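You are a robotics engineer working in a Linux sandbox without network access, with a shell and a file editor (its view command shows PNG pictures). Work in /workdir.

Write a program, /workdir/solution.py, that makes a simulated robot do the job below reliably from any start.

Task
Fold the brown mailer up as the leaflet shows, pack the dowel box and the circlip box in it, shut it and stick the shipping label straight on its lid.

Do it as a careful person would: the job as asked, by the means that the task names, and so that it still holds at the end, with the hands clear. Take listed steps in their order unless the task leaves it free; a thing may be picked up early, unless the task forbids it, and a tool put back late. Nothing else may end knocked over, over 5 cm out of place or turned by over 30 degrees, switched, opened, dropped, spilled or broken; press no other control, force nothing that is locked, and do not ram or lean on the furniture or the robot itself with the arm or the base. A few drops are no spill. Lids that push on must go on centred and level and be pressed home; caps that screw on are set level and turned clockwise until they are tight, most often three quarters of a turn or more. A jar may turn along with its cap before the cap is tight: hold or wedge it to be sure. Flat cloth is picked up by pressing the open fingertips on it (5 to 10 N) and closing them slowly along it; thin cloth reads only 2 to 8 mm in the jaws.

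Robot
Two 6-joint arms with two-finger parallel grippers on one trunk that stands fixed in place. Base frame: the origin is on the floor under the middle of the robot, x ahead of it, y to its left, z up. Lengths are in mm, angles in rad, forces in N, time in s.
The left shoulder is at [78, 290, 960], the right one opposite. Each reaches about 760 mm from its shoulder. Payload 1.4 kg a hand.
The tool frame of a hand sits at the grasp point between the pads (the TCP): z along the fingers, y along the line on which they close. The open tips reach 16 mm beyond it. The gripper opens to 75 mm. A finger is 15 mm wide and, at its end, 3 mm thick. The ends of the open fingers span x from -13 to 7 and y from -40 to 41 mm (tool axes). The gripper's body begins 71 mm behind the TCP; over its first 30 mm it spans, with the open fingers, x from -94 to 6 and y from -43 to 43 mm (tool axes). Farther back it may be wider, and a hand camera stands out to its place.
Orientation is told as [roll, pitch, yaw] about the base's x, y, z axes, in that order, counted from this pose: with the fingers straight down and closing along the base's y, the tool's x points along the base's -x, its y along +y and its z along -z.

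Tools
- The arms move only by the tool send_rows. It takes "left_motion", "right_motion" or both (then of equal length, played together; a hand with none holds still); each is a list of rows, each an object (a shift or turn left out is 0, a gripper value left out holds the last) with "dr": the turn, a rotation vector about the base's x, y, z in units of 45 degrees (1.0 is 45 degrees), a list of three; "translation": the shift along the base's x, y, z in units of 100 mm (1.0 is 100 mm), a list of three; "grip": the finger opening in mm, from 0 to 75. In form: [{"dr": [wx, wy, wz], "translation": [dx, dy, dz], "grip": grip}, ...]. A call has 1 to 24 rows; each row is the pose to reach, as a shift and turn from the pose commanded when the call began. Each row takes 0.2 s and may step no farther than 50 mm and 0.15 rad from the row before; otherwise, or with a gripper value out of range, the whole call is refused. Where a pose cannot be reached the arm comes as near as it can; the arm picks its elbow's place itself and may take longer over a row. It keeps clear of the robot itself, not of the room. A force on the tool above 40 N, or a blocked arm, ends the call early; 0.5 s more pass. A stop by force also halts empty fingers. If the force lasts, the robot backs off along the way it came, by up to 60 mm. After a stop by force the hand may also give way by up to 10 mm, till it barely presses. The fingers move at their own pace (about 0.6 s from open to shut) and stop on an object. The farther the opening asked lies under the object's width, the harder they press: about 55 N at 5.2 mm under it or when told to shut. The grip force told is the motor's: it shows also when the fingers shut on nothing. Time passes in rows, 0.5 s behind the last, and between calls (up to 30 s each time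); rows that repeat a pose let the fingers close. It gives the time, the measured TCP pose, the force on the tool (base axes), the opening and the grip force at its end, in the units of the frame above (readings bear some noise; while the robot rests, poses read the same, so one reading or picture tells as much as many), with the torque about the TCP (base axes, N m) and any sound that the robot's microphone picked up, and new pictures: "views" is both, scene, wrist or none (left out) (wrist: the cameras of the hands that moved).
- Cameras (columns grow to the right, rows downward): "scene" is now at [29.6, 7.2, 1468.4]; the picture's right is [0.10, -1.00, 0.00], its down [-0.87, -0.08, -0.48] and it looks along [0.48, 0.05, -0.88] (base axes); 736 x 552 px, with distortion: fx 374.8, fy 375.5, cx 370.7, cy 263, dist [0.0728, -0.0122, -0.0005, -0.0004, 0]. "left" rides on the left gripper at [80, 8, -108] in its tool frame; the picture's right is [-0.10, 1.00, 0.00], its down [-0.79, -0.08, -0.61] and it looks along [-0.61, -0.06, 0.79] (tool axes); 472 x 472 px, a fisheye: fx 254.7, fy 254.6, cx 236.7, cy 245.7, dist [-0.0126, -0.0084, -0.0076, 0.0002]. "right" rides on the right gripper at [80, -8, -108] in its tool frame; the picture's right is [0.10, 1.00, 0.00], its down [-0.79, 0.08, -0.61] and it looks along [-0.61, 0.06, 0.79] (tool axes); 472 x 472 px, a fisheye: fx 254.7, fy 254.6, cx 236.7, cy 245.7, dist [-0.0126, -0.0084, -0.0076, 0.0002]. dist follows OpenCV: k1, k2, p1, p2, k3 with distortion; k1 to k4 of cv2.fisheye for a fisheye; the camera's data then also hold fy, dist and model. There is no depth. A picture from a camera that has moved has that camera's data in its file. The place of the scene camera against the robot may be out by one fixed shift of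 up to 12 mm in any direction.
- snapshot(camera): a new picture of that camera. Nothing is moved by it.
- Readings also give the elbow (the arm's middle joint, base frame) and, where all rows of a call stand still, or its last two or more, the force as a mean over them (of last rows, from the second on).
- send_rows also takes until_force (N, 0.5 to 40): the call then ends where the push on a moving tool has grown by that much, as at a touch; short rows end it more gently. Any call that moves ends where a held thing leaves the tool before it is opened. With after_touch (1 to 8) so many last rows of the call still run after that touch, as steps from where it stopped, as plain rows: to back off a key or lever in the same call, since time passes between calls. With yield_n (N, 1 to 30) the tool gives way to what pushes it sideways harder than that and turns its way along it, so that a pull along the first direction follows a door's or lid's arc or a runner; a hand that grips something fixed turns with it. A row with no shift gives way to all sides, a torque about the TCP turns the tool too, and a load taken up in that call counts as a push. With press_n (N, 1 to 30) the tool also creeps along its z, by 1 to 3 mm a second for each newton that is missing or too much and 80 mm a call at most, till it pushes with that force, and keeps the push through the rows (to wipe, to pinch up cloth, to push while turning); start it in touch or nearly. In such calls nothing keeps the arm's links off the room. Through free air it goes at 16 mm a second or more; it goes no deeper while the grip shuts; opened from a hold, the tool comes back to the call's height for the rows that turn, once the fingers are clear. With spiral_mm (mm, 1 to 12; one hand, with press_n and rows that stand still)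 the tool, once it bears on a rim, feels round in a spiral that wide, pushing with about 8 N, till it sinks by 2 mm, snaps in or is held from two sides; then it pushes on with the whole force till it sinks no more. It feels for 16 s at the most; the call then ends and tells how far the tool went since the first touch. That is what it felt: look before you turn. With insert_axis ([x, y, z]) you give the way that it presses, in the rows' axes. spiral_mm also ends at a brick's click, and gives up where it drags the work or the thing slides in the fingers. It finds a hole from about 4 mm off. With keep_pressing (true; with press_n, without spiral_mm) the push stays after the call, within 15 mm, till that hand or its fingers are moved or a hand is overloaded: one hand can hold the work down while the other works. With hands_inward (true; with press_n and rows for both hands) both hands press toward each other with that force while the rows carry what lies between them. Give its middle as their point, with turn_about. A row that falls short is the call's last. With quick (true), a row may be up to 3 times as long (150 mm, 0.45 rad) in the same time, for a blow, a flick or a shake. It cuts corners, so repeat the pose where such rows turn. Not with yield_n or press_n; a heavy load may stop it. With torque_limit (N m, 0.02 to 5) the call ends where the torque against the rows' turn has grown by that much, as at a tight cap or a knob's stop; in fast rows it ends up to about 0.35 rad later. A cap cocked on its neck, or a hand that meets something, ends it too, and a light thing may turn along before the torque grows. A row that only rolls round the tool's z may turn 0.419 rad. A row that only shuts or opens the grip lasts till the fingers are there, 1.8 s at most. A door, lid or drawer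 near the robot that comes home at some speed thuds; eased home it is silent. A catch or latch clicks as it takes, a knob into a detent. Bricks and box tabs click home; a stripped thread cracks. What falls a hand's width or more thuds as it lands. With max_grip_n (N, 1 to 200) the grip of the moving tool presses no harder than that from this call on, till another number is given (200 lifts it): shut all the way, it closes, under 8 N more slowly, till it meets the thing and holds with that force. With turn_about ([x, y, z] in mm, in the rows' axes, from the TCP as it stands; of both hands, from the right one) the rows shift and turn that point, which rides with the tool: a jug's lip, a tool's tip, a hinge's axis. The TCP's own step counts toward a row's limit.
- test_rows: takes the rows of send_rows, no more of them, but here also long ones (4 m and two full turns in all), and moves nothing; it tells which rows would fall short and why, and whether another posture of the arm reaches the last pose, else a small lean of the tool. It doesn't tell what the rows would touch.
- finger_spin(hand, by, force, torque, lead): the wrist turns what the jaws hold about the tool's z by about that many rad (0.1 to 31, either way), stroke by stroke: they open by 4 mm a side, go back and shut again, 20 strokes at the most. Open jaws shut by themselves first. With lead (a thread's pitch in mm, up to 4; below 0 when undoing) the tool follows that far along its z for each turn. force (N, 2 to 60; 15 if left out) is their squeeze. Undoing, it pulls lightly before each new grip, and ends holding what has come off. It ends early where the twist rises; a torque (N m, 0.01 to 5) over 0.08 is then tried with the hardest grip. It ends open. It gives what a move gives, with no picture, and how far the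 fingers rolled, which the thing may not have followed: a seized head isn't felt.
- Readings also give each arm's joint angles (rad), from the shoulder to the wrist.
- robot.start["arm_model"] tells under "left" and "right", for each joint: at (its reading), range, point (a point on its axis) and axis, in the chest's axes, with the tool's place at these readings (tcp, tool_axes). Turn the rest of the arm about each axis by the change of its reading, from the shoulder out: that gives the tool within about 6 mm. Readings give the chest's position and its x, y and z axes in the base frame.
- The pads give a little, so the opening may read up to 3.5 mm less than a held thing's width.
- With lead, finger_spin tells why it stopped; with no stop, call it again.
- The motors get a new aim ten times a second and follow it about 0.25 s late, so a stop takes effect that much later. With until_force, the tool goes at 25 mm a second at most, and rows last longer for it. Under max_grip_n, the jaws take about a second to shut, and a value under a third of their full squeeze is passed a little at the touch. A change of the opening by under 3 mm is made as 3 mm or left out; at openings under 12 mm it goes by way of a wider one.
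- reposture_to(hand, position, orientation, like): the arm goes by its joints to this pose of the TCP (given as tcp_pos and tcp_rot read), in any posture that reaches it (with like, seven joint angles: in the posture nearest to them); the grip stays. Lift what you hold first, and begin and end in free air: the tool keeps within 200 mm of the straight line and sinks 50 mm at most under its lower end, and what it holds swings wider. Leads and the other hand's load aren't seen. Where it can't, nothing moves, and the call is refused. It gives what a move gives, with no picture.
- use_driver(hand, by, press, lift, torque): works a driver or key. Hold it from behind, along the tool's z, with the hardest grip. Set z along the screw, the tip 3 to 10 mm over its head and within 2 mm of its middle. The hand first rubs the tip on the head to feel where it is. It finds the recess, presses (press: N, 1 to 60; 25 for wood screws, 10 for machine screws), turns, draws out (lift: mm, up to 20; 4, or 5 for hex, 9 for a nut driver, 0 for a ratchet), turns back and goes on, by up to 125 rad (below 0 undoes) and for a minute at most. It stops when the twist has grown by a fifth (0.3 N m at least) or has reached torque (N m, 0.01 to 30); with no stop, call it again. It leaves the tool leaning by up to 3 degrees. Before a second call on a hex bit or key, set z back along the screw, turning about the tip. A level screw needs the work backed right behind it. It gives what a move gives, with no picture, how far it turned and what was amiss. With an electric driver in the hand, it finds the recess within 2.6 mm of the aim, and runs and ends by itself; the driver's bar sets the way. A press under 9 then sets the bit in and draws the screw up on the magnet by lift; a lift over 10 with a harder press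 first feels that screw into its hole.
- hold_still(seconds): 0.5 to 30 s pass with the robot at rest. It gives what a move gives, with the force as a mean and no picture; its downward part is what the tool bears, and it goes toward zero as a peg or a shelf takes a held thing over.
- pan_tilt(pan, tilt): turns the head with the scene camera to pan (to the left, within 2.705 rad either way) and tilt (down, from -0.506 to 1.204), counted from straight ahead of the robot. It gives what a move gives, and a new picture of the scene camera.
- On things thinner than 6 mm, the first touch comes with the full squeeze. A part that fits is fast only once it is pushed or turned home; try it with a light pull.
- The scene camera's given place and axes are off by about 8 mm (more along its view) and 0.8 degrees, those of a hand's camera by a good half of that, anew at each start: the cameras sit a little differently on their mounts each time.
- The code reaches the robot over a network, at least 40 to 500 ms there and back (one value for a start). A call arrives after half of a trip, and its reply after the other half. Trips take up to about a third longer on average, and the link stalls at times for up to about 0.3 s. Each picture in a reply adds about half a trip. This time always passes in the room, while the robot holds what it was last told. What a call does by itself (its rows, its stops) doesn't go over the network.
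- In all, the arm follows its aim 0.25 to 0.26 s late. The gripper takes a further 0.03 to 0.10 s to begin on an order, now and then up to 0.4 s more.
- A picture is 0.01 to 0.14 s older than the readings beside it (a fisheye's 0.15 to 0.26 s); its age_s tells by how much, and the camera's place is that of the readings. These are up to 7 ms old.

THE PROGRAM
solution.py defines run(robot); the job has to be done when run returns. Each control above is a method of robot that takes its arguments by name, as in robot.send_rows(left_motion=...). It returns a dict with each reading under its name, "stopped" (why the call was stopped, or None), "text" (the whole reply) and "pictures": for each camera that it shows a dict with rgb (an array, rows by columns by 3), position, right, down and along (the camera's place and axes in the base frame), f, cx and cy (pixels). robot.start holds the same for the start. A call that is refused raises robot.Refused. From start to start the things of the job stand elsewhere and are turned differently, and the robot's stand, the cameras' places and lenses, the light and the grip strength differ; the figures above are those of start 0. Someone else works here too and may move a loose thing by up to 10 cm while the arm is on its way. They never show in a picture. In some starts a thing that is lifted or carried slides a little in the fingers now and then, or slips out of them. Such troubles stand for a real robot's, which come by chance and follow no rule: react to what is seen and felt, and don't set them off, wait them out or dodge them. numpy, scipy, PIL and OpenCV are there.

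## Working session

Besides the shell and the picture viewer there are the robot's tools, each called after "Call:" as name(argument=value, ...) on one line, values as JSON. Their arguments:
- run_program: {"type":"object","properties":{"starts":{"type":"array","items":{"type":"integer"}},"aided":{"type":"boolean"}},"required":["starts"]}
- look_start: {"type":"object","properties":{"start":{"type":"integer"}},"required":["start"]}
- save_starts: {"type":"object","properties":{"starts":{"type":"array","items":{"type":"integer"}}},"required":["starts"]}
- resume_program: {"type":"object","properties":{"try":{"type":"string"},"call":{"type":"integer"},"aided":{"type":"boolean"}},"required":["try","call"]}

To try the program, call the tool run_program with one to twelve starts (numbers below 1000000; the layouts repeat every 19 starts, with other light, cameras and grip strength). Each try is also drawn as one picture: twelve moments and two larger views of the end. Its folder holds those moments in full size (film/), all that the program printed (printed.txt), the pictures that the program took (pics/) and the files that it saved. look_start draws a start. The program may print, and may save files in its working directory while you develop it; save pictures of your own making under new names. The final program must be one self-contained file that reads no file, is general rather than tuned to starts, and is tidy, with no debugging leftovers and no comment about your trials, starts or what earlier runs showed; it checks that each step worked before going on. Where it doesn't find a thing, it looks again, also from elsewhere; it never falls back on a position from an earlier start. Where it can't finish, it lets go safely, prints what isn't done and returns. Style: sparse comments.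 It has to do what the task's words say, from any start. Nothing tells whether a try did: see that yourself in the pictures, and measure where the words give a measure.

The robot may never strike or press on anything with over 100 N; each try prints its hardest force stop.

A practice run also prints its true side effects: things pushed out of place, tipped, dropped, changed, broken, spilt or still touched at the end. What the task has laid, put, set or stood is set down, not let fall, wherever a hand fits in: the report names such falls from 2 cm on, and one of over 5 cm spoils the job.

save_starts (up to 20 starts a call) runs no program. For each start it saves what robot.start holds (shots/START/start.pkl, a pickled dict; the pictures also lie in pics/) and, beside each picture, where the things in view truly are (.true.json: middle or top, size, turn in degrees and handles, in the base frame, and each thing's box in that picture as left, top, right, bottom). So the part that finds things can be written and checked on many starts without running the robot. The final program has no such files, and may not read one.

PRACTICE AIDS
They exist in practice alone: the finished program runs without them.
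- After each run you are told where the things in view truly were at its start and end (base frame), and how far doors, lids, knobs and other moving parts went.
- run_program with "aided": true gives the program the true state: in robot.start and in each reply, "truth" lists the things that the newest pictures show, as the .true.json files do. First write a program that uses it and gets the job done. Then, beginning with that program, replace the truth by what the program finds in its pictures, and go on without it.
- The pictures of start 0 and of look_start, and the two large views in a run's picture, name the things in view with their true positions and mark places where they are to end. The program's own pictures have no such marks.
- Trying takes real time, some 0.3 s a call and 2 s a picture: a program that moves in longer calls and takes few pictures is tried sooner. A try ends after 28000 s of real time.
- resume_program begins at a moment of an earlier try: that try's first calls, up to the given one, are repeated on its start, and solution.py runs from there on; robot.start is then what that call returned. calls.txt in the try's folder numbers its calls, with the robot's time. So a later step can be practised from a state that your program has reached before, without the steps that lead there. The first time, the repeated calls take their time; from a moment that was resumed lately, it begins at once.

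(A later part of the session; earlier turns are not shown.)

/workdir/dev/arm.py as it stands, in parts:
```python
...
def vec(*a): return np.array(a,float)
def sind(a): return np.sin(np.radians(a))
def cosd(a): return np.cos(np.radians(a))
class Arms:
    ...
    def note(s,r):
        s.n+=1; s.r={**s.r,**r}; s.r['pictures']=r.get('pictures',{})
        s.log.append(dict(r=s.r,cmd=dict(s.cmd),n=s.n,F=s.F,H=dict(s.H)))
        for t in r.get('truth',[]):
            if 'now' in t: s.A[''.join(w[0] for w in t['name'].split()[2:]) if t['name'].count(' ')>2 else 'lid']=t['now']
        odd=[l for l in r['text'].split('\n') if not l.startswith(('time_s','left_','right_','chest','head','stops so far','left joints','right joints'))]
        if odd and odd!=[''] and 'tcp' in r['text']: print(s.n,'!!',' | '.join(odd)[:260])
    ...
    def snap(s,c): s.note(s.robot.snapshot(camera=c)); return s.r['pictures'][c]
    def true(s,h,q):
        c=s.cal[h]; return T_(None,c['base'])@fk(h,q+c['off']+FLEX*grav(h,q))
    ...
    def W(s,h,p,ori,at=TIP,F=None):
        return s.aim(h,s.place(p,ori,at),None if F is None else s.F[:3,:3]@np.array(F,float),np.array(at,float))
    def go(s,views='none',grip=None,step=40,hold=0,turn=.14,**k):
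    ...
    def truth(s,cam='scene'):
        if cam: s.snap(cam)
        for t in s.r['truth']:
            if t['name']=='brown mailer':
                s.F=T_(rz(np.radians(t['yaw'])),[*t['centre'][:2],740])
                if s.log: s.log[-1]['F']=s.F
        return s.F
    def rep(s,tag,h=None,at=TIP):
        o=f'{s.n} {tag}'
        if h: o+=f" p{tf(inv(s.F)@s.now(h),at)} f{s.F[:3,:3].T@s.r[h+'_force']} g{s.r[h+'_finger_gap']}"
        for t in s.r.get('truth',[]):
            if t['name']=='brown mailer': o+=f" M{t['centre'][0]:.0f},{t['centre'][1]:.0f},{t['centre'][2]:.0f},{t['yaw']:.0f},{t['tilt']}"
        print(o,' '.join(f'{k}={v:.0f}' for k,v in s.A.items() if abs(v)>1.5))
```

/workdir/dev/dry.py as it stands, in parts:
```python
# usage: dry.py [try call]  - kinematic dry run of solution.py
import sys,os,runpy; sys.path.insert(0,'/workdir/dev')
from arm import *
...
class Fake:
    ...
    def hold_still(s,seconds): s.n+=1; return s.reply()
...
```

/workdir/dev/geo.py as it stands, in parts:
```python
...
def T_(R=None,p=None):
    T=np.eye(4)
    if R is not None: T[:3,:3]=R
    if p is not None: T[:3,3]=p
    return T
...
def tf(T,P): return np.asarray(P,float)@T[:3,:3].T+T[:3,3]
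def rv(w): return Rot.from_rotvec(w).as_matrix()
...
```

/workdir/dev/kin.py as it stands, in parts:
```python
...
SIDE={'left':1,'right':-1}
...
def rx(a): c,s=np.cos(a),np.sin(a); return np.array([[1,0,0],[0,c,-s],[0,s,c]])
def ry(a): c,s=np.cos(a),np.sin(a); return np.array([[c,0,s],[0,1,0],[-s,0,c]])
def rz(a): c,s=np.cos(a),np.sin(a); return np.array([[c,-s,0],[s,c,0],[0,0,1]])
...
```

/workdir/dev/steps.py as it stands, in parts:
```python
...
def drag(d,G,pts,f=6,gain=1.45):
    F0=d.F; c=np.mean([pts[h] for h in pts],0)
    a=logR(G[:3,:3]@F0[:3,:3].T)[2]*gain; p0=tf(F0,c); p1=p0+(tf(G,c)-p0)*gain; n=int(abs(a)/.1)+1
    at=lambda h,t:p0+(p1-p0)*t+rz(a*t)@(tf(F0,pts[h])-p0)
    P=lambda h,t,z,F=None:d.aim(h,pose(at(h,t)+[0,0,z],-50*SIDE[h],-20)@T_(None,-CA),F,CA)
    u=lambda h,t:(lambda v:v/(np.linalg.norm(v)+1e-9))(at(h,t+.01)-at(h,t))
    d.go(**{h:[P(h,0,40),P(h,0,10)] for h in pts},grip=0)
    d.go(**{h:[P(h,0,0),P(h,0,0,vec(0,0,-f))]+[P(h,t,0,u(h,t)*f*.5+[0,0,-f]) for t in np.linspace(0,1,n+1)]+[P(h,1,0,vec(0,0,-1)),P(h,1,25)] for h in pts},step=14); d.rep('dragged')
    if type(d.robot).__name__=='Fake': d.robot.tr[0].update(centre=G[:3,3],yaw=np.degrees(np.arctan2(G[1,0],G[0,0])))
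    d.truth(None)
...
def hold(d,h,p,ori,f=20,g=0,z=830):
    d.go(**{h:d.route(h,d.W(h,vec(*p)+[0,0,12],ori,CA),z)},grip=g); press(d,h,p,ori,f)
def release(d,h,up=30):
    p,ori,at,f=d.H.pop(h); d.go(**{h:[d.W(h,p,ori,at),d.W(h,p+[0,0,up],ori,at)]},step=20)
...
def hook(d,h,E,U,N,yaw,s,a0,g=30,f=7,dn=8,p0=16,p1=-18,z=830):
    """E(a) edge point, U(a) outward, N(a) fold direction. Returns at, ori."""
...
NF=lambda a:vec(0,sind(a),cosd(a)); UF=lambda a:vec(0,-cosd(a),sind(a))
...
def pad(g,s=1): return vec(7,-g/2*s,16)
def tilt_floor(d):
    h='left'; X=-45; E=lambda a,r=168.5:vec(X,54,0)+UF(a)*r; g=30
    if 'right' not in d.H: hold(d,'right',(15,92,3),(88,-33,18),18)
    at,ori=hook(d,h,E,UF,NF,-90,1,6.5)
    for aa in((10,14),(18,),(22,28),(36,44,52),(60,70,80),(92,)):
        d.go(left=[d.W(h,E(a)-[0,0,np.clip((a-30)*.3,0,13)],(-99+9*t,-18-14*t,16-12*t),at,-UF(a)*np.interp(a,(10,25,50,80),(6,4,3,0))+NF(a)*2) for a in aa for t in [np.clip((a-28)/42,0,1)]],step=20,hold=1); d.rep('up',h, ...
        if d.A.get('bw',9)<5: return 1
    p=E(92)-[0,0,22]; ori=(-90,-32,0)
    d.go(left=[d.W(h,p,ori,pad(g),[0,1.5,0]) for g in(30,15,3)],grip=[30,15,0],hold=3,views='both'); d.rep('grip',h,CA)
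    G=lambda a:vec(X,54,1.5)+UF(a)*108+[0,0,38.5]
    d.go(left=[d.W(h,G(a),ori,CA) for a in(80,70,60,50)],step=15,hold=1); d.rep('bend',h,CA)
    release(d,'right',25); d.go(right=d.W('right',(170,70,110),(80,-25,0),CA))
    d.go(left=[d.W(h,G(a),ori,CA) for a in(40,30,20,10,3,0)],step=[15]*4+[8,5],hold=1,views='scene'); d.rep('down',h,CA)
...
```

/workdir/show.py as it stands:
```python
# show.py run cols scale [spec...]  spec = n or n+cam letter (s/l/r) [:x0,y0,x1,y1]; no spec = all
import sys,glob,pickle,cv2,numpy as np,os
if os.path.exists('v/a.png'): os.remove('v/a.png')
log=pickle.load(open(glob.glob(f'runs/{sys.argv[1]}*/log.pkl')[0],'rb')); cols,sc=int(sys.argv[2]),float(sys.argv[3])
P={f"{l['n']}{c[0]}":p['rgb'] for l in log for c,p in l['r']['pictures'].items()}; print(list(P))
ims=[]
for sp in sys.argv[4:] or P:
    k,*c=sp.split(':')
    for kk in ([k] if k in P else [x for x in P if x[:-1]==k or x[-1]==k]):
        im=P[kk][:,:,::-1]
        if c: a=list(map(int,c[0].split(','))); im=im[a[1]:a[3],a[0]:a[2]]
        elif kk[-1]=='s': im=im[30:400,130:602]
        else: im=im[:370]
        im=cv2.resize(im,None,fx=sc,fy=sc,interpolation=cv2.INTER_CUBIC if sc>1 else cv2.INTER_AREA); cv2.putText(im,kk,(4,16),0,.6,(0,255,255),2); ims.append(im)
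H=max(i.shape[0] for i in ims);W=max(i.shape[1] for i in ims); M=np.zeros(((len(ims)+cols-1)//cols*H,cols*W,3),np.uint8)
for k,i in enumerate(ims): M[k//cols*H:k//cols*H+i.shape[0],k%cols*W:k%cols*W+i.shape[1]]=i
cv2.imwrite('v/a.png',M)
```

```bash
cd /workdir; cat > solution.py <<'E'
import sys; sys.path.insert(0,'/workdir/dev')
from steps import *
@wrap
def run(d):
    h='left'; X=-45
    release(d,'right',25); d.go(right=[d.W('right',(170,110,130),(80,-25,0),CA),d.W('right',(280,20,200),(60,-10,0),CA)])
    def rp(t):
        d.note(d.robot.hold_still(seconds=1)); d.A={}; d.snap('scene'); d.rep(t,h,CA); print('   ',{k:v for k,v in d.A.items() if abs(v)>.3})
    rp('start')
    for z in(30,100,200):
        d.go(left=d.W(h,(X,30,148+z),(-90,-32,0),CA),step=25); rp(f'lift {z}')
    for r in(15,30,45):
        d.go(left=d.W(h,(X,0,348),(-90,-32,r),CA),step=25); rp(f'roll {r}')
    d.go(left=d.W(h,(X,0,348),(-90,-32,0),CA),step=25); rp(f'roll 0')
E
python dev/dry.py 039 19 2>&1 | tail -3
```

```text
    assert q is not None,('unreach',h,T[:3,3])
           ^^^^^^^^^^^^^
AssertionError: ('unreach', 'left', array([ 417.8,   93.6, 1105.3]))
```

```bash
cd /workdir; sed -i 's/for z in(30,100,200)/for z in(30,80,140)/; s/(X,30,148+z)/(X,50-z*.6,148+z)/; s/(X,0,348)/(X,-34,288)/' solution.py; python dev/dry.py 039 19 2>&1 | tail -3
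```

```text
    {}
real 3
dry ok 44 calls 12 s
```

Call:
resume_program(try="039_start0", call=19, aided=true)

```text
start 0: the program ran to its end; ended at 73 s after 25 calls; force stops 0; side effects: mb mailer front is still touched; picture: runs/040_start0/film.png
truly, at the start (base frame, mm): brown mailer middle [323.0, 43.0, 741.0], turned -91.0 degrees; dowel box middle [564.0, -256.0, 748.0], turned -102.0 degrees; brown mailer inside top [327.0, 42.0, 743.0], turned -91.0 degrees; circlip box middle [464.0, -216.0, 749.0], turned -3.0 degrees; shipping label middle [511.0, 326.0, 815.0], turned -60.0 degrees; brown mailer left outer wall middle [325.0, 162.0, 741.0], turned to -0.0 degrees (shut 90.0, open 0.0); brown mailer left wall top middle [326.0, 195.0, 741.0], turned to 0.0 degrees (shut 90.0, open 0.0); brown mailer left front ear middle [242.0, 153.0, 741.0], turned to -0.0 degrees (shut 90.0, open 0.0); brown mailer left inner wall middle [326.0, 229.0, 741.0], turned to 0.0 degrees (shut 90.0, open 0.0); brown mailer left back ear middle [408.0, 150.0, 741.0], turned to 0.0 degrees (shut 90.0, open 0.0); brown mailer front wall middle [239.0, 44.0, 741.0], turned to 0.0 degrees (shut 90.0, open 0.0); brown mailer back wall middle [408.0, 41.0, 741.0], turned to -0.0 degrees (shut 90.0, open 0.0); brown mailer left lid wing middle [493.0, 139.0, 741.0], turned to 0.0 degrees (shut 90.0, open 0.0); brown mailer lid middle [491.0, 40.0, 741.0], turned to -0.0 degrees (shut 90.0, open 0.0); brown mailer right front ear middle [238.0, -65.0, 741.0], turned to -0.0 degrees (shut 90.0, open 0.0); brown mailer right outer wall middle [321.0, -76.0, 741.0], turned to -0.0 degrees (shut 90.0, open 0.0)
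truly, at the end (base frame, mm): brown mailer middle [348.0, 63.0, 932.0], turned -100.0 degrees; dowel box middle [564.0, -256.0, 748.0], turned -102.0 degrees; brown mailer inside top [349.0, 63.0, 928.0], turned -100.0 degrees; circlip box middle [464.0, -216.0, 749.0], turned -3.0 degrees; shipping label middle [511.0, 326.0, 815.0], turned -60.0 degrees; brown mailer front wall middle [346.0, 62.0, 1016.0], turned to 0.6 degrees (shut 90.0, open 0.0); brown mailer left front ear middle [365.0, 169.0, 1018.0], turned to 0.0 degrees (shut 90.0, open 0.0); brown mailer right inner wall middle [316.0, -120.0, 929.0], turned to -0.0 degrees (shut 90.0, open 0.0); brown mailer left outer wall middle [369.0, 180.0, 935.0], turned to 0.1 degrees (shut 90.0, open 0.0); brown mailer right wall top middle [321.0, -87.0, 929.0], turned to 0.3 degrees (shut 90.0, open 0.0); brown mailer right front ear middle [327.0, -45.0, 1013.0], turned to 0.0 degrees (shut 90.0, open 0.0); brown mailer left wall top middle [375.0, 213.0, 935.0], turned to 0.4 degrees (shut 90.0, open 0.0); brown mailer right outer wall middle [327.0, -54.0, 930.0], turned to 0.4 degrees (shut 90.0, open 0.0); brown mailer left inner wall middle [381.0, 246.0, 936.0], turned to -0.0 degrees (shut 90.0, open 0.0); brown mailer back wall middle [372.0, 60.0, 859.0], turned to 50.3 degrees (shut 90.0, open 0.0); brown mailer left back ear middle [390.0, 167.0, 862.0], turned to 0.1 degrees (shut 90.0, open 0.0)
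truly, parts that move: brown mailer left outer wall turns from 90 (shut) to 0 (open) degrees: -0 at the start, -0 to 0.2 on the way, 0.1 at the end; brown mailer left wall top turns from 90 (shut) to 0 (open) degrees: 0 at the start, 0 to 0.4 on the way, 0.4 at the end; brown mailer left front ear turns from 90 (shut) to 0 (open) degrees: -0 at the start, -0 to -0 on the way, 0 at the end; brown mailer left inner wall turns from 90 (shut) to 0 (open) degrees: 0 at the start, 0 to 0 on the way, -0 at the end; brown mailer left back ear turns from 90 (shut) to 0 (open) degrees: 0 at the start, 0 to 0.1 on the way, 0.1 at the end; brown mailer front wall turns from 90 (shut) to 0 (open) degrees: 0 at the start, -3 to 5.7 on the way, 0.6 at the end; brown mailer back wall turns from 90 (shut) to 0 (open) degrees: -0 at the start, -0 to 93.2 on the way, 50.3 at the end; brown mailer left lid wing turns from 90 (shut) to 0 (open) degrees: 0 at the start, 0 to 0.1 on the way, 0.1 at the end
restored 0.0 19 /workdir/runs/039_start0/cmd.pkl
23 start p[-42.3  63.5 150.5] f[ 0.3 -0.   2.7] g2.4 M438,42,795,-101,93 fw=-3 bw=93
    {'fw': -2.9, 'lwt': 0.4, 'bw': 93.0, 'row': 0.5}
26 lift 30 p[-43.9  37.7 178.9] f[0.1 0.7 0.7] g2.4 M423,47,824,-100,85 fw=4 bw=75
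    {'fw': 4.1, 'lwt': 0.4, 'bw': 74.8, 'row': 0.5}
29 lift 80 p[-45.2   4.2 224.6] f[ 0.1  0.  -0.8] g2.4 M389,55,869,-100,86 fw=4 bw=64
    {'fw': 3.8, 'lwt': 0.4, 'row': 0.5, 'bw': 64.1}
32 lift 140 p[-44.5 -32.4 284.7] f[ 0.1 -0.3 -1.2] g2.4 M350,62,929,-100,89 bw=51
    {'fw': 1.2, 'lwt': 0.4, 'row': 0.5, 'bw': 50.7}
35 roll 15 p[-45. -35. 286.] f[0.7 1.4 0.5] g2.4 M372,60,933,-92,79 bw=45
    {'lwt': 0.4, 'row': 0.5, 'bw': 45.0}
38 roll 30 p[-45.3 -36.  284.7] f[-0.2  0.3  0. ] g2.4 M395,61,939,-85,67 bw=44
    {'fw': -0.9, 'lwt': 0.4, 'row': 0.4, 'bw': 44.3}
41 roll 45 p[-46.1 -36.8 283.5] f[-0.7  0.7  0.2] g2.4 M417,65,951,-78,56 bw=44
    {'fw': -1.4, 'lwt': 0.4, 'row': 0.4, 'bw': 43.8}
44 roll 0 p[-45.4 -34.4 289. ] f[ 0.1 -0.3 -0.8] g2.4 M348,63,932,-100,89 bw=50
    {'fw': 0.6, 'lwt': 0.4, 'row': 0.4, 'bw': 50.3}
real 53
```

```bash
cd /workdir; python - <<'E'
s=open('dev/steps.py').read()
a=s.index("    G=lambda a:vec(X,54,1.5)+UF(a)*108"); 
s=s[:a]+'''def lower_floor(d):
    h='left'; X=-45; ori=(-90,-32,0)
    release(d,'right',25); d.go(right=[d.W('right',(170,110,130),(80,-25,0),CA),d.W('right',(270,20,150),(70,-20,0),CA)])
    G=lambda a:vec(X,54,1.5)+UF(a)*108+[0,0,41]
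    for aa in((80,70,60,50),(40,30,20,10,3,0)):
        d.go(left=[d.W(h,G(a),ori,CA,[0,0,-np.interp(a,(0,30,70,90),(3,3,5,2))]) for a in aa],step=12,hold=1); d.rep('down',h,CA)
def flat_front(d):
    h='left'; X=-45; d.truth(None)
    hold(d,'right',(50,30,3),(85,-33,15),18,z=860)
    d.go(left=[d.W(h,vec(X,-55.5,46),(-90,-30,0),pad(g)) for g in(3,16,30)],grip=[3,16,30],hold=1); at=pad(30)
    for aa in((110,),(125,),(138,)):
        d.go(left=[d.W(h,vec(X,-54,1.5)+UF(a)*45-NF(a)*2,(-90,-30,min(20,(a-90)*.5)),at,NF(a)*3-[0,0,3]) for a in aa],step=10,hold=2); d.rep('over',h,at)
'''
open('dev/steps.py','w').write(s)
E
cat > solution.py <<'E'
import sys; sys.path.insert(0,'/workdir/dev')
from steps import *
@wrap
def run(d):
    lower_floor(d); flat_front(d); h='left'; X=-45; at=pad(30); o=(-90,-30,20)
    P=lambda a,r=45:vec(X,-54,1.5)+UF(a)*r-NF(a)*2
    def free(t):
        d.go(left=[d.W(h,P(a),o,at) for a in(130,110,90,70,58)],step=15,hold=2); d.rep('   free '+t)
        d.go(left=[d.W(h,P(a),o,at,NF(a)*2) for a in(70,90,110,130)],step=15)
    free('138')
    for a,f,t in((138,6,10),(148,14,0),(155,22,0),(160,32,0),(160,32,10)):
        d.go(left=[d.W(h,P(138),o,at,[0,0,-6]),d.W(h,P(a),o,at,[0,0,-f])],step=8,hold=2)
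        if t: d.note(d.robot.hold_still(seconds=t))
        d.rep(f'press {a} {f} {t}',h,at); free('')
    d.snap('scene')
E
python dev/dry.py 039 19 2>&1 | tail -5
```

```text
clamp left 1.13
DRY call 46: hands gap 14 body height 64 plate 99
DRY call 48: hands gap 19 body height 73 plate 81
real 12
dry ok 50 calls 55 s
```

```bash
cd /workdir; sed -i "s/hold(d,'right',(50,30,3),(85,-33,15),18,z=860)/hold(d,'right',(62,32,3),(85,-33,12),20,z=860)/" dev/steps.py
```

```text
(no output)
```

Call:
resume_program(try="039_start0", call=19, aided=true)

```text
start 0: the program ran to its end; ended at 141 s after 31 calls; force stops 0; side effects: mb mailer is still touched; mb mailer front is still touched; picture: runs/041_start0/film.png
truly, at the start (base frame, mm): brown mailer middle [323.0, 43.0, 741.0], turned -91.0 degrees; dowel box middle [564.0, -256.0, 748.0], turned -102.0 degrees; brown mailer inside top [327.0, 42.0, 743.0], turned -91.0 degrees; circlip box middle [464.0, -216.0, 749.0], turned -3.0 degrees; shipping label middle [511.0, 326.0, 815.0], turned -60.0 degrees; brown mailer left outer wall middle [325.0, 162.0, 741.0], turned to -0.0 degrees (shut 90.0, open 0.0); brown mailer left wall top middle [326.0, 195.0, 741.0], turned to 0.0 degrees (shut 90.0, open 0.0); brown mailer left front ear middle [242.0, 153.0, 741.0], turned to -0.0 degrees (shut 90.0, open 0.0); brown mailer left inner wall middle [326.0, 229.0, 741.0], turned to 0.0 degrees (shut 90.0, open 0.0); brown mailer left back ear middle [408.0, 150.0, 741.0], turned to 0.0 degrees (shut 90.0, open 0.0); brown mailer front wall middle [239.0, 44.0, 741.0], turned to 0.0 degrees (shut 90.0, open 0.0); brown mailer back wall middle [408.0, 41.0, 741.0], turned to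 -0.0 degrees (shut 90.0, open 0.0); brown mailer left lid wing middle [493.0, 139.0, 741.0], turned to 0.0 degrees (shut 90.0, open 0.0); brown mailer lid middle [491.0, 40.0, 741.0], turned to -0.0 degrees (shut 90.0, open 0.0); brown mailer right front ear middle [238.0, -65.0, 741.0], turned to -0.0 degrees (shut 90.0, open 0.0); brown mailer right outer wall middle [321.0, -76.0, 741.0], turned to -0.0 degrees (shut 90.0, open 0.0)
truly, at the end (base frame, mm): brown mailer middle [384.0, 55.0, 741.0], turned -103.0 degrees; dowel box middle [564.0, -256.0, 748.0], turned -102.0 degrees; brown mailer inside top [388.0, 54.0, 743.0], turned -103.0 degrees; circlip box middle [464.0, -216.0, 749.0], turned -3.0 degrees; shipping label middle [511.0, 326.0, 815.0], turned -60.0 degrees; brown mailer front wall middle [345.0, 65.0, 768.0], turned to 117.4 degrees (shut 90.0, open 0.0); brown mailer right back ear middle [439.0, -70.0, 743.0], turned to 0.1 degrees (shut 90.0, open 0.0); brown mailer right outer wall middle [356.0, -60.0, 742.0], turned to 0.2 degrees (shut 90.0, open 0.0); brown mailer left front ear middle [370.0, 170.0, 767.0], turned to 0.0 degrees (shut 90.0, open 0.0); brown mailer back wall middle [466.0, 36.0, 743.0], turned to 2.3 degrees (shut 90.0, open 0.0); brown mailer right front ear middle [319.0, -41.0, 767.0], turned to 0.0 degrees (shut 90.0, open 0.0); brown mailer right wall top middle [348.0, -93.0, 742.0], turned to 0.2 degrees (shut 90.0, open 0.0); brown mailer left outer wall middle [412.0, 171.0, 742.0], turned to 0.1 degrees (shut 90.0, open 0.0); brown mailer left wall top middle [420.0, 204.0, 742.0], turned to 0.4 degrees (shut 90.0, open 0.0); brown mailer right inner wall middle [341.0, -126.0, 742.0], turned to -0.0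 degrees (shut 90.0, open 0.0); brown mailer right lid wing middle [524.0, -80.0, 744.0], turned to 0.2 degrees (shut 90.0, open 0.0)
truly, parts that move: brown mailer left outer wall turns from 90 (shut) to 0 (open) degrees: -0 at the start, -0 to 0.3 on the way, 0.1 at the end; brown mailer left wall top turns from 90 (shut) to 0 (open) degrees: 0 at the start, 0 to 0.4 on the way, 0.4 at the end; brown mailer left front ear turns from 90 (shut) to 0 (open) degrees: -0 at the start, -0 to -0 on the way, 0 at the end; brown mailer left inner wall turns from 90 (shut) to 0 (open) degrees: 0 at the start, 0 to 0 on the way, -0 at the end; brown mailer left back ear turns from 90 (shut) to 0 (open) degrees: 0 at the start, 0 to 0.2 on the way, 0.2 at the end; brown mailer front wall turns from 90 (shut) to 0 (open) degrees: 0 at the start, -3 to 120.3 on the way, 117.4 at the end; brown mailer back wall turns from 90 (shut) to 0 (open) degrees: -0 at the start, -0 to 93.2 on the way, 2.3 at the end; brown mailer left lid wing turns from 90 (shut) to 0 (open) degrees: 0 at the start, 0 to 0.1 on the way, 0.1 at the end
restored 0.0 19 /workdir/runs/039_start0/cmd.pkl
22 down p[-43.3 -11.5 129.3] f[-0.3 -0.1  3.9] g2.4 M402,49,785,-101,53 bw=53 fw=34
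23 down p[-44.1 -54.9  42.9] f[-0.2 -0.1  2.3] g2.4 M380,54,742,-101,0 bw=3 fw=89
26 hold 6.6 p[66.8 32.1 -0.2] f[ 0.2 -1.1 17.5] g0.0 M380,54,742,-101,0 bw=3 fw=89
28 over p[-48.7 -53.5  36.7] f[ 1.1 -1.5  1.8] g30.7 M380,54,741,-101,0 bw=3 fw=89
29 over p[-50.4 -53.1  26.9] f[-0.3 -3.   1.3] g30.7 M381,54,741,-102,0 bw=2 fw=87
30 over p[-52.1 -53.4  18.3] f[ 0.  -3.4  1.9] g30.7 M382,55,741,-102,0 bw=2 fw=82
31    free 138 M382,55,741,-102,0 bw=2 fw=56
34 press 138 6 10 p[-50.3 -55.1  15.1] f[ 0.1 -1.2  0.7] g30.7 M382,55,741,-103,0 bw=2 fw=80
35    free  M383,55,741,-103,0 bw=2 fw=58
37 press 148 14 0 p[-60.4 -63.8   0.6] f[ 0.3 -1.8  7.4] g30.5 M383,55,741,-103,0 bw=2 fw=71
38    free  M384,55,741,-103,0 bw=2 fw=62
40 press 155 22 0 p[-64.5 -67.   -0.8] f[-1.3 -2.6 21.2] g30.5 M384,55,741,-103,0 bw=2 fw=70
41    free  M384,55,741,-103,0 bw=2 fw=66
clamp left 1.12
43 press 160 32 0 p[-66.1 -71.9  -4.4] f[-2.4 -3.7 31.7] g30.2 M384,55,741,-103,0 bw=2 fw=69
44    free  M384,55,741,-103,0 bw=2 fw=68
clamp left 1.12
47 press 160 32 10 p[-66.9 -73.4  -5.1] f[-1.6 -3.4 32.9] g30.5 M384,55,741,-103,0 bw=2 fw=69
48    free  M384,55,741,-103,0 bw=2 fw=68
real 138
```

```bash
cd /workdir; python show.py 041 1 2.2 s:230,100,530,330; python - <<'E'
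import json
for i in (0,):
    for t in json.load(open(f'/workdir/shots/{i}/pics/000_scene.true.json'))['things']:
        if 'mailer' not in t['name']: print(t)
E
```

```text
['50s']
{'name': 'dowel box', 'centre': [564.0, -256.0, 748.0], 'size': [85.0, 50.0, 17.0], 'yaw': -102.0, 'tilt': 0, 'foot_top_z': [740.0, 757.0], 'box': [482, 200, 525, 230]}
{'name': 'circlip box', 'centre': [464.0, -216.0, 749.0], 'size': [75.0, 45.0, 18.0], 'yaw': -3.0, 'tilt': 0, 'foot_top_z': [740.0, 758.0], 'box': [477, 233, 501, 270]}
{'name': 'shipping label', 'centre': [511.0, 326.0, 815.0], 'size': [60.0, 80.0, 0.0], 'yaw': -60.0, 'tilt': 0, 'foot_top_z': [815.0, 816.0], 'box': [221, 181, 249, 218]}
```

View /workdir/v/a.png

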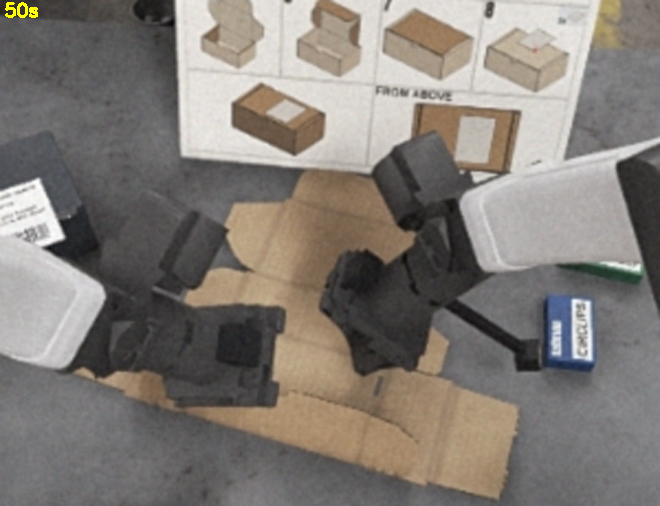

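```bash
cd /workdir
cat > solution.py <<'E'
import sys; sys.path.insert(0,'/workdir/dev')
from steps import *
@wrap
def run(d):
    h='left'; X=-45; at=pad(30); o=(-90,-30,15)
    d.go(left=[d.W(h,vec(X,-55.5,46),(-90,-30,0),pad(g)) for g in(3,16,30)],grip=[3,16,30],hold=1)
    P=lambda a,r=48:vec(X,-54,1.5)+UF(a)*r-NF(a)*2
    def free(t):
        d.go(left=[d.W(h,P(a),o,at,NF(a)*f) for a,f in((130,4),(110,2),(90,0),(70,0),(58,0))],step=20,hold=2); d.rep('   free '+t)
    for a,f,t in((135,0,0),(135,0,10),(146,6,0),(153,14,0),(160,26,0),(160,26,10)):
        d.go(left=[d.W(h,P(b),o,at,NF(b)*n) for b,n in((75,2),(90,4),(105,5),(120,6),(135,7))],step=15,hold=1)
        if f: d.go(left=d.W(h,P(a),o,at,NF(135)*6-[0,0,f]),step=8,hold=2)
        if t: d.note(d.robot.hold_still(seconds=t))
        d.rep(f'press {a} {f} {t}',h,at); free('')
E
```

```text
(no output)
```

Call:
resume_program(try="041_start0", call=26, aided=true)

```text
start 0: the program ran to its end; ended at 131 s after 19 calls; force stops 0; side effects: mb mailer is still touched; mb mailer front is still touched; picture: runs/042_start0/film.png
truly, at the start (base frame, mm): brown mailer middle [323.0, 43.0, 741.0], turned -91.0 degrees; dowel box middle [564.0, -256.0, 748.0], turned -102.0 degrees; brown mailer inside top [327.0, 42.0, 743.0], turned -91.0 degrees; circlip box middle [464.0, -216.0, 749.0], turned -3.0 degrees; shipping label middle [511.0, 326.0, 815.0], turned -60.0 degrees; brown mailer left outer wall middle [325.0, 162.0, 741.0], turned to -0.0 degrees (shut 90.0, open 0.0); brown mailer left wall top middle [326.0, 195.0, 741.0], turned to 0.0 degrees (shut 90.0, open 0.0); brown mailer left front ear middle [242.0, 153.0, 741.0], turned to -0.0 degrees (shut 90.0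, open 0.0); brown mailer left inner wall middle [326.0, 229.0, 741.0], turned to 0.0 degrees (shut 90.0, open 0.0); brown mailer left back ear middle [408.0, 150.0, 741.0], turned to 0.0 degrees (shut 90.0, open 0.0); brown mailer front wall middle [239.0, 44.0, 741.0], turned to 0.0 degrees (shut 90.0, open 0.0); brown mailer back wall middle [408.0, 41.0, 741.0], turned to -0.0 degrees (shut 90.0, open 0.0); brown mailer left lid wing middle [493.0, 139.0, 741.0], turned to 0.0 degrees (shut 90.0, open 0.0); brown mailer lid middle [491.0, 40.0, 741.0], turned to -0.0 degrees (shut 90.0, open 0.0); brown mailer right front ear middle [238.0, -65.0, 741.0], turned to -0.0 degrees (shut 90.0, open 0.0); brown mailer right outer wall middle [321.0, -76.0, 741.0], turned to -0.0 degrees (shut 90.0, open 0.0)
truly, at the end (base frame, mm): brown mailer middle [383.0, 56.0, 743.0], turned -103.0 degrees; dowel box middle [564.0, -256.0, 748.0], turned -102.0 degrees; brown mailer inside top [387.0, 55.0, 744.0], turned -103.0 degrees; circlip box middle [464.0, -216.0, 749.0], turned -3.0 degrees; shipping label middle [511.0, 326.0, 815.0], turned -60.0 degrees; brown mailer front wall middle [319.0, 71.0, 772.0], turned to 66.5 degrees (shut 90.0, open 0.0); brown mailer right back ear middle [439.0, -69.0, 743.0], turned to 0.1 degrees (shut 90.0, open 0.0); brown mailer right outer wall middle [355.0, -60.0, 743.0], turned to 0.3 degrees (shut 90.0, open 0.0); brown mailer left front ear middle [336.0, 176.0, 768.0], turned to -23.5 degrees (shut 90.0, open 0.0); brown mailer back wall middle [465.0, 36.0, 743.0], turned to 3.7 degrees (shut 90.0, open 0.0); brown mailer right wall top middle [348.0, -93.0, 743.0], turned to 0.2 degrees (shut 90.0, open 0.0); brown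 mailer left outer wall middle [410.0, 171.0, 743.0], turned to 0.1 degrees (shut 90.0, open 0.0); brown mailer right front ear middle [287.0, -31.0, 767.0], turned to -23.8 degrees (shut 90.0, open 0.0); brown mailer right inner wall middle [340.0, -125.0, 743.0], turned to -0.0 degrees (shut 90.0, open 0.0); brown mailer right lid wing middle [523.0, -80.0, 744.0], turned to 0.2 degrees (shut 90.0, open 0.0); brown mailer left wall top middle [418.0, 204.0, 743.0], turned to 0.4 degrees (shut 90.0, open 0.0)
truly, parts that move: brown mailer left outer wall turns from 90 (shut) to 0 (open) degrees: -0 at the start, -0 to 0.3 on the way, 0.1 at the end; brown mailer left wall top turns from 90 (shut) to 0 (open) degrees: 0 at the start, 0 to 0.4 on the way, 0.4 at the end; brown mailer left front ear turns from 90 (shut) to 0 (open) degrees: -0 at the start, -47.6 to -0 on the way, -23.5 at the end; brown mailer left inner wall turns from 90 (shut) to 0 (open) degrees: 0 at the start, 0 to 0 on the way, -0 at the end; brown mailer left back ear turns from 90 (shut) to 0 (open) degrees: 0 at the start, 0 to 0.2 on the way, 0.2 at the end; brown mailer front wall turns from 90 (shut) to 0 (open) degrees: 0 at the start, -3 to 152.6 on the way, 66.5 at the end; brown mailer back wall turns from 90 (shut) to 0 (open) degrees: -0 at the start, -0 to 93.2 on the way, 3.7 at the end; brown mailer left lid wing turns from 90 (shut) to 0 (open) degrees: 0 at the start, 0 to 0.1 on the way, 0.1 at the end
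restored 0.0 26 /workdir/runs/041_start0/cmd.pkl
28 press 135 0 0 p[-48.  -15.7  37.1] f[ 1.  -4.1  2.1] g30.7 M384,55,741,-103,0 fw=134 bw=2
29    free  M384,55,741,-103,0 fw=69 bw=2
31 press 135 0 10 p[-44.2  -7.4  41.8] f[ 0.7 -3.3  3.4] g30.7 M384,55,741,-103,0 fw=136 lfe=-3 bw=2 rfe=-3
32    free  M384,55,741,-104,0 fw=80 bw=2
34 press 146 6 0 p[-45.9  -2.5  36.4] f[-0.3 -3.4  7.8] g30.5 M384,55,741,-104,0 fw=143 lfe=-17 bw=2 rfe=-17
35    free  M384,55,741,-104,0 fw=81 lfe=-4 bw=2 rfe=-4
37 press 153 14 0 p[-47.4   3.7  28.2] f[ 0.9 -1.  12.3] g30.2 M384,55,741,-104,0 fw=153 lfe=-48 bw=2 rfe=-48
38    free  M384,55,741,-104,0 fw=83 lfe=-27 bw=2 rfe=-27
40 press 160 26 0 p[-69.8 -23.3   2.1] f[-0.4 -0.5 22.3] g30.0 M384,56,742,-103,1 fw=72 lfe=-26 bw=3 rfe=-26
41    free  M384,56,743,-103,2 fw=67 lfe=-26 bw=4 rfe=-26
44 press 160 26 10 p[-69.4 -24.5   1.8] f[-0.4 -1.7 23.5] g30.0 M383,56,742,-103,0 fw=72 lfe=-24 bw=3 rfe=-24
45    free  M383,56,743,-103,1 fw=66 lfe=-24 bw=4 rfe=-24
real 85
```

```bash
cd /workdir; cat > solution.py <<'E'
import sys; sys.path.insert(0,'/workdir/dev')
from steps import *
@wrap
def run(d):
    h='left'; X=-45; d.truth(None)
    G=lambda a,r=43:vec(X,-54,1.5)+UF(a)*r
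    O=lambda a:(-90,-28,90-a)
    for t in(0,0,5,10,20,30):
        d.go(left=[d.W(h,G(a),O(a),CA,[0,0,-4]) for a in(90,105,120)],step=15,grip=0,hold=1)
        if t: d.note(d.robot.hold_still(seconds=t))
        a=d.A['fw']
        d.go(left=[d.W(h,G(a),O(a),CA,[0,0,-2]) for a in(105,90)]+[d.W(h,G(80),O(80),CA)]*4,grip=[0,0,20,60,60,60],step=15,hold=3); b=d.A['fw']
        d.note(d.robot.hold_still(seconds=2)); print(t,a,b,d.A['fw'])
        d.go(left=d.W(h,G(80),O(80),CA),grip=0,hold=3)
    for a in(70,60,50):
        d.go(left=[d.W(h,G(a),O(a),CA,[0,0,-4])],grip=0,step=15,hold=2); b=d.A['fw']
        d.go(left=[d.W(h,G(75),O(75),CA)]*3,grip=[0,60,60],step=15,hold=4); print('back',a,b,d.A['fw'])
        d.go(left=d.W(h,G(75),O(75),CA),grip=0,hold=3)
E
python dev/dry.py 041 23 2>&1 | tail -3
```

```text
    a=d.A['fw']
      ~~~^^^^^^
KeyError: 'fw'
```

Call:
resume_program(try="041_start0", call=23, aided=true)

```text
start 0: the program ran to its end; ended at 203 s after 37 calls; force stops 0; side effects: mb mailer front is still touched; picture: runs/043_start0/film.png
truly, at the start (base frame, mm): brown mailer middle [323.0, 43.0, 741.0], turned -91.0 degrees; dowel box middle [564.0, -256.0, 748.0], turned -102.0 degrees; brown mailer inside top [327.0, 42.0, 743.0], turned -91.0 degrees; circlip box middle [464.0, -216.0, 749.0], turned -3.0 degrees; shipping label middle [511.0, 326.0, 815.0], turned -60.0 degrees; brown mailer left outer wall middle [325.0, 162.0, 741.0], turned to -0.0 degrees (shut 90.0, open 0.0); brown mailer left wall top middle [326.0, 195.0, 741.0], turned to 0.0 degrees (shut 90.0, open 0.0); brown mailer left front ear middle [242.0, 153.0, 741.0], turned to -0.0 degrees (shut 90.0, open 0.0); brown mailer left inner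 wall middle [326.0, 229.0, 741.0], turned to 0.0 degrees (shut 90.0, open 0.0); brown mailer left back ear middle [408.0, 150.0, 741.0], turned to 0.0 degrees (shut 90.0, open 0.0); brown mailer front wall middle [239.0, 44.0, 741.0], turned to 0.0 degrees (shut 90.0, open 0.0); brown mailer back wall middle [408.0, 41.0, 741.0], turned to -0.0 degrees (shut 90.0, open 0.0); brown mailer left lid wing middle [493.0, 139.0, 741.0], turned to 0.0 degrees (shut 90.0, open 0.0); brown mailer lid middle [491.0, 40.0, 741.0], turned to -0.0 degrees (shut 90.0, open 0.0); brown mailer right front ear middle [238.0, -65.0, 741.0], turned to -0.0 degrees (shut 90.0, open 0.0); brown mailer right outer wall middle [321.0, -76.0, 741.0], turned to -0.0 degrees (shut 90.0, open 0.0)
truly, at the end (base frame, mm): brown mailer middle [372.0, 55.0, 760.0], turned -94.0 degrees; dowel box middle [564.0, -256.0, 748.0], turned -102.0 degrees; brown mailer inside top [377.0, 55.0, 760.0], turned -94.0 degrees; circlip box middle [464.0, -216.0, 749.0], turned -3.0 degrees; shipping label middle [511.0, 326.0, 815.0], turned -60.0 degrees; brown mailer front wall middle [315.0, 59.0, 806.0], turned to 57.9 degrees (shut 90.0, open 0.0); brown mailer left front ear middle [322.0, 167.0, 806.0], turned to 0.0 degrees (shut 90.0, open 0.0); brown mailer left outer wall middle [381.0, 174.0, 760.0], turned to 0.5 degrees (shut 90.0, open 0.0); brown mailer left wall top middle [383.0, 208.0, 761.0], turned to 0.3 degrees (shut 90.0, open 0.0); brown mailer left inner wall middle [385.0, 241.0, 761.0], turned to -0.0 degrees (shut 90.0, open 0.0); brown mailer left back ear middle [460.0, 158.0, 743.0], turned to 0.6 degrees (shut 90.0, open 0.0); brown mailer back wall middle [454.0, 50.0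, 742.0], turned to 19.6 degrees (shut 90.0, open 0.0); brown mailer right front ear middle [307.0, -49.0, 805.0], turned to 0.0 degrees (shut 90.0, open 0.0); brown mailer right inner wall middle [360.0, -131.0, 760.0], turned to -0.0 degrees (shut 90.0, open 0.0); brown mailer right outer wall middle [365.0, -64.0, 759.0], turned to 0.5 degrees (shut 90.0, open 0.0); brown mailer right wall top middle [362.0, -97.0, 760.0], turned to 0.2 degrees (shut 90.0, open 0.0)
truly, parts that move: brown mailer left outer wall turns from 90 (shut) to 0 (open) degrees: -0 at the start, -0 to 1.6 on the way, 0.5 at the end; brown mailer left wall top turns from 90 (shut) to 0 (open) degrees: 0 at the start, 0 to 0.4 on the way, 0.3 at the end; brown mailer left front ear turns from 90 (shut) to 0 (open) degrees: -0 at the start, -0 to -0 on the way, 0 at the end; brown mailer left inner wall turns from 90 (shut) to 0 (open) degrees: 0 at the start, 0 to 0 on the way, -0 at the end; brown mailer left back ear turns from 90 (shut) to 0 (open) degrees: 0 at the start, 0 to 0.6 on the way, 0.6 at the end; brown mailer front wall turns from 90 (shut) to 0 (open) degrees: 0 at the start, -3 to 111.2 on the way, 57.9 at the end; brown mailer back wall turns from 90 (shut) to 0 (open) degrees: -0 at the start, -0 to 93.2 on the way, 19.6 at the end; brown mailer left lid wing turns from 90 (shut) to 0 (open) degrees: 0 at the start, 0 to 0.1 on the way, 0.1 at the end
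restored 0.0 23 /workdir/runs/041_start0/cmd.pkl
0 111.2 56.2 56.2
0 110.9 59.4 59.4
5 107.6 61.7 61.7
10 105.0 61.2 61.2
20 103.8 61.7 61.7
30 104.2 61.7 61.7
back 70 63.7 60.9
back 60 58.2 59.4
back 50 53.2 57.2
real 168
```

```bash
cd /workdir; cat > dev/mail.py <<'E'
from kin import *
from scipy.spatial import cKDTree
def sym(h): return h+[(-x,y) for x,y in h[::-1] if x]
PAN={'floor':(None,(0,0),(1,0),[(88,-54),(88,54),(-88,54),(-88,-54)]),
 'fw':('floor',(0,-54),(-1,0),sym([(0,-104.5),(7,-107.5),(10,-114.5),(85,-114.5),(85,-54)])),
 'bw':('floor',(0,54),(1,0),sym([(85,54),(85,115)])),
 'lid':('bw',(0,115),(1,0),sym([(78,115),(78,219.5)])),
 'tf':('lid',(0,219.5),(1,0),sym([(74,219.5),(74,255),(68.5,267.5),(56,273)]))}
EAR=[(85,57.5),(131,57.5),(135,61.5),(135,98),(110,112.5),(85,113.5)]
for c,s in(('r',1),('l',-1)):
    m=lambda P,t=1:[(x*s,y*t) for x,y in P]; ax=(0,-s)
    PAN[c+'ow']=('floor',(88*s,0),ax,m([(88,-55.5),(149.5,-55.5),(149.5,55.5),(88,55.5)]))
    PAN[c+'wt']=(c+'ow',(149.5*s,0),ax,m([(149.5,-51),(156,-51),(156,51),(149.5,51)]))
    PAN[c+'iw']=(c+'wt',(156*s,0),ax,m([(156,-51),(215.5,-48.5),(215.5,-38),(218.5,-37),(218.5,-20),(215.5,-19),(215.5,19),(218.5,20),(218.5,37),(215.5,38),(215.5,48.5),(156,51)]))
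    PAN[c+'fe']=('fw',(85*s,0),ax,m(EAR,-1)); PAN[c+'be']=('bw',(85*s,0),ax,m(EAR))
    PAN[c+'lw']=('lid',(78*s,0),ax,m([(78,117.5),(90,120.5),(100,127),(115,143),(129.5,163),(129.5,195),(78,214)]))
def frames(A):
    T={None:np.eye(4)}
    for k,(par,p,ax,_) in PAN.items():
        R=rv(np.array([*ax,0.])*np.radians(A.get(k,0))); p=np.array([*p,1.5]); T[k]=T[par]@T_(R,p-R@p)
    return T
def grid(P,step=3):
    P=np.array(P,np.float32); lo,hi=P.min(0),P.max(0)
    G=[(x,y) for x in np.arange(lo[0],hi[0],step) for y in np.arange(lo[1],hi[1],step) if cv2.pointPolygonTest(P,(float(x),float(y)),False)>0]
    for a,b in zip(P,np.roll(P,-1,0)): G+=[a+(b-a)*t for t in np.linspace(0,1,int(np.linalg.norm(b-a)/2)+2)]
    return np.c_[np.array(G),np.full(len(G),1.5)]
GR={k:grid(v[3]) for k,v in PAN.items()}
def clear(P,A,keys=None):
    T=frames(A); t=cKDTree(P)
    return {k:round(t.query(tf(T[k],GR[k]),distance_upper_bound=60)[0].min().clip(0,60)-1.5) for k in keys or PAN}
E
python - <<'E'
s=open('/workdir/dev/steps.py').read()
s=s.replace("""    d.go(**{h:[P(h,0,40),P(h,0,10)] for h in pts},grip=0)
    d.go(**{h:[P(h,0,0),P(h,0,0,vec(0,0,-f))]+[P(h,t,0,u(h,t)*f*.5+[0,0,-f]) for t in np.linspace(0,1,n+1)]+[P(h,1,0,vec(0,0,-1)),P(h,1,25)] for h in pts},step=14)""","""    d.go(**{h:[P(h,0,40),P(h,0,10)] for h in pts},grip=0)
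    d.go(**{h:[P(h,0,-2),P(h,0,0,vec(0,0,-f))]+[P(h,t,0,u(h,t)*f*.5+[0,0,-f]) for t in np.linspace(0,1,n+1)]+[P(h,1,0,vec(0,0,-1)),P(h,1,25)] for h in pts},step=[5,8]+[14]*(n+3))""")
a=s.index("    for aa in((10,14),(18,)"); b=s.index("    p=E(92)")
s=s[:a]+'''    for aa in((10,14,18,22,28,36),(44,52,60,70,80,92)):
        d.go(left=[d.W(h,E(a)-[0,0,np.clip((a-30)*.3,0,13)],(-99+9*t,-18-14*t,16-12*t),at,-UF(a)*np.interp(a,(10,25,50,80),(6,4,3,0))+NF(a)*2) for a in aa for t in [np.clip((a-28)/42,0,1)]],step=20,hold=1); d.rep('up',h,at)
        if d.A.get('bw',9)<5: return 1
'''+s[b:]
s=s.replace("hold=3,views='both'); d.rep('grip'","hold=3); d.rep('grip'").replace("d.W(h,p,ori,pad(g),[0,1.5,0])","d.W(h,p,ori,pad(g))")
a=s.index("def flat_front")
s=s[:a]+'''def flat_front(d):
    h='left'; X=-45; d.truth(None); at=pad(30)
    hold(d,'right',(62,32,3),(85,-33,12),20,z=860)
    d.go(left=[d.W(h,vec(X,-55.5,44),(-90,-30,0),pad(g)) for g in(3,16,30)],grip=[3,16,30],hold=1)
    P=lambda a,r=42:vec(X,-54,1.5)+UF(a)*r-NF(a)*2; O=lambda a:(-90,-30,np.clip((a-90)*.5,0,15))
    d.go(left=[d.W(h,P(a),O(a),at,NF(a)*n) for a,n in((90,3),(105,4.5),(120,5.5),(135,6.5))],step=15,hold=1); d.rep('over',h,at)
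    d.go(left=[d.W(h,P(a),O(a),at,F) for a,F in((145,(0,4.5,-9)),(152,(0,4.5,-15)))],step=8,hold=2); d.rep('over',h,at)
    d.note(d.robot.hold_still(seconds=6)); d.rep('dwell',h,at)
    d.go(left=[d.W(h,P(a),O(a),at,NF(a)*f) for a,f in((135,4),(115,2),(95,0))]+[d.W(h,P(88)+[0,0,50],O(90),at),d.W(h,(-220,-40,140),(-80,-25,0),at)],step=25); d.rep('front')
    release(d,'right')
def flat_back(d):
    h='right'; d.truth(None); X=76; r=86
    def G(a,b): return vec(X,54,1.5)+UB(a)*61+UB(b)*r
    def O(b,p=-50):
        R=rx(np.radians(b-90))@rz(np.pi)@ry(np.radians(p)); y,p,r=np.degrees(Rot.from_matrix(rz(-np.pi/2)@R).as_euler('ZYX')); return y,p,r
    Z=vec(0,0,0); out=lambda b:vec(1,0,0)*sind(50)+UB(b)*cosd(50)
    d.go(right=[d.W(h,(150,20,90),(85,-33,0),CA),d.W(h,G(50,50)+out(62)*70+[25,0,0],O(62),Z),d.W(h,G(50,50),O(62),Z)],grip=[0,70,70],hold=1,views='both'); d.rep('at lid',h,Z)
    d.go(right=[d.W(h,G(58,58),O(62),Z)]*2,grip=[30,0],hold=4); d.rep('gripped',h,Z)
    for aa in((75,90),(105,120),(135,),(145,),(152,)):
        d.go(right=[d.W(h,G(a,min(a,92)),O(min(a,92)),Z,[0,np.interp(a,(90,110),(-2,1)),-np.interp(a,(75,110,135,145,152),(5,10,12,16,21))]) for a in aa],step=12,hold=1); d.rep(f'back {aa[-1]}',h,Z)
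    d.note(d.robot.hold_still(seconds=6)); d.rep('dwell',h,Z)
    d.go(right=[d.W(h,G(a,b),O(b),Z,[0,0,-f]) for a,b,f in((140,90,10),(120,80,6),(100,68,3),(88,60,2))],step=12,hold=1); d.rep('returned',h,Z)
    d.go(right=[d.W(h,G(88,60),O(60),Z)]*2+[d.W(h,G(88,60)+out(60)*70+[25,0,0],O(60),Z)],grip=[20,60,60],step=25,views='scene'); d.rep('free')
'''
open('/workdir/dev/steps.py','w').write(s)
E
cat > solution.py <<'E'
import sys; sys.path.insert(0,'/workdir/dev')
from steps import *
@wrap
def run(d):
    d.truth(None)
    drag(d,T_(rz(np.radians(-100)),[340,52,740]),{'left':vec(-125,20,3),'right':vec(125,20,3)})
    d.go(**{h:d.W(h,(-170*s,-20,110),(-70*s,-20,0),CA) for h,s in SIDE.items()})
    if tilt_floor(d): return
    lower_floor(d); flat_front(d); flat_back(d)
E
python dev/dry.py 2>&1 | tail -12
```

```text
DRY call 7: hands gap 76 body height 64 plate 16
DRY call 8: hands gap 99 body height 51 plate 13
DRY call 9: hands gap 96 body height 52 plate 20
DRY call 10: hands gap 99 body height 82 plate 14
DRY call 11: hands gap 99 body height 89 plate 6
DRY call 12: hands gap 20 body height 165 plate 63
DRY call 14: hands gap 17 body height 39 plate 99
real 13
dry ok 36 calls 67 s
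```

```bash
cd /workdir; sed -i 's/rz(np.radians(-100)),\[340,52,740\]/rz(np.radians(-112)),[354,52,740]/' solution.py; sed -i "s/h='left'; X=-45;/h='left'; X=-52;/" dev/steps.py; python dev/dry.py 2>&1 | tail -12
```

```text
clamp right 1.09
real 20
dry ok 36 calls 67 s
```

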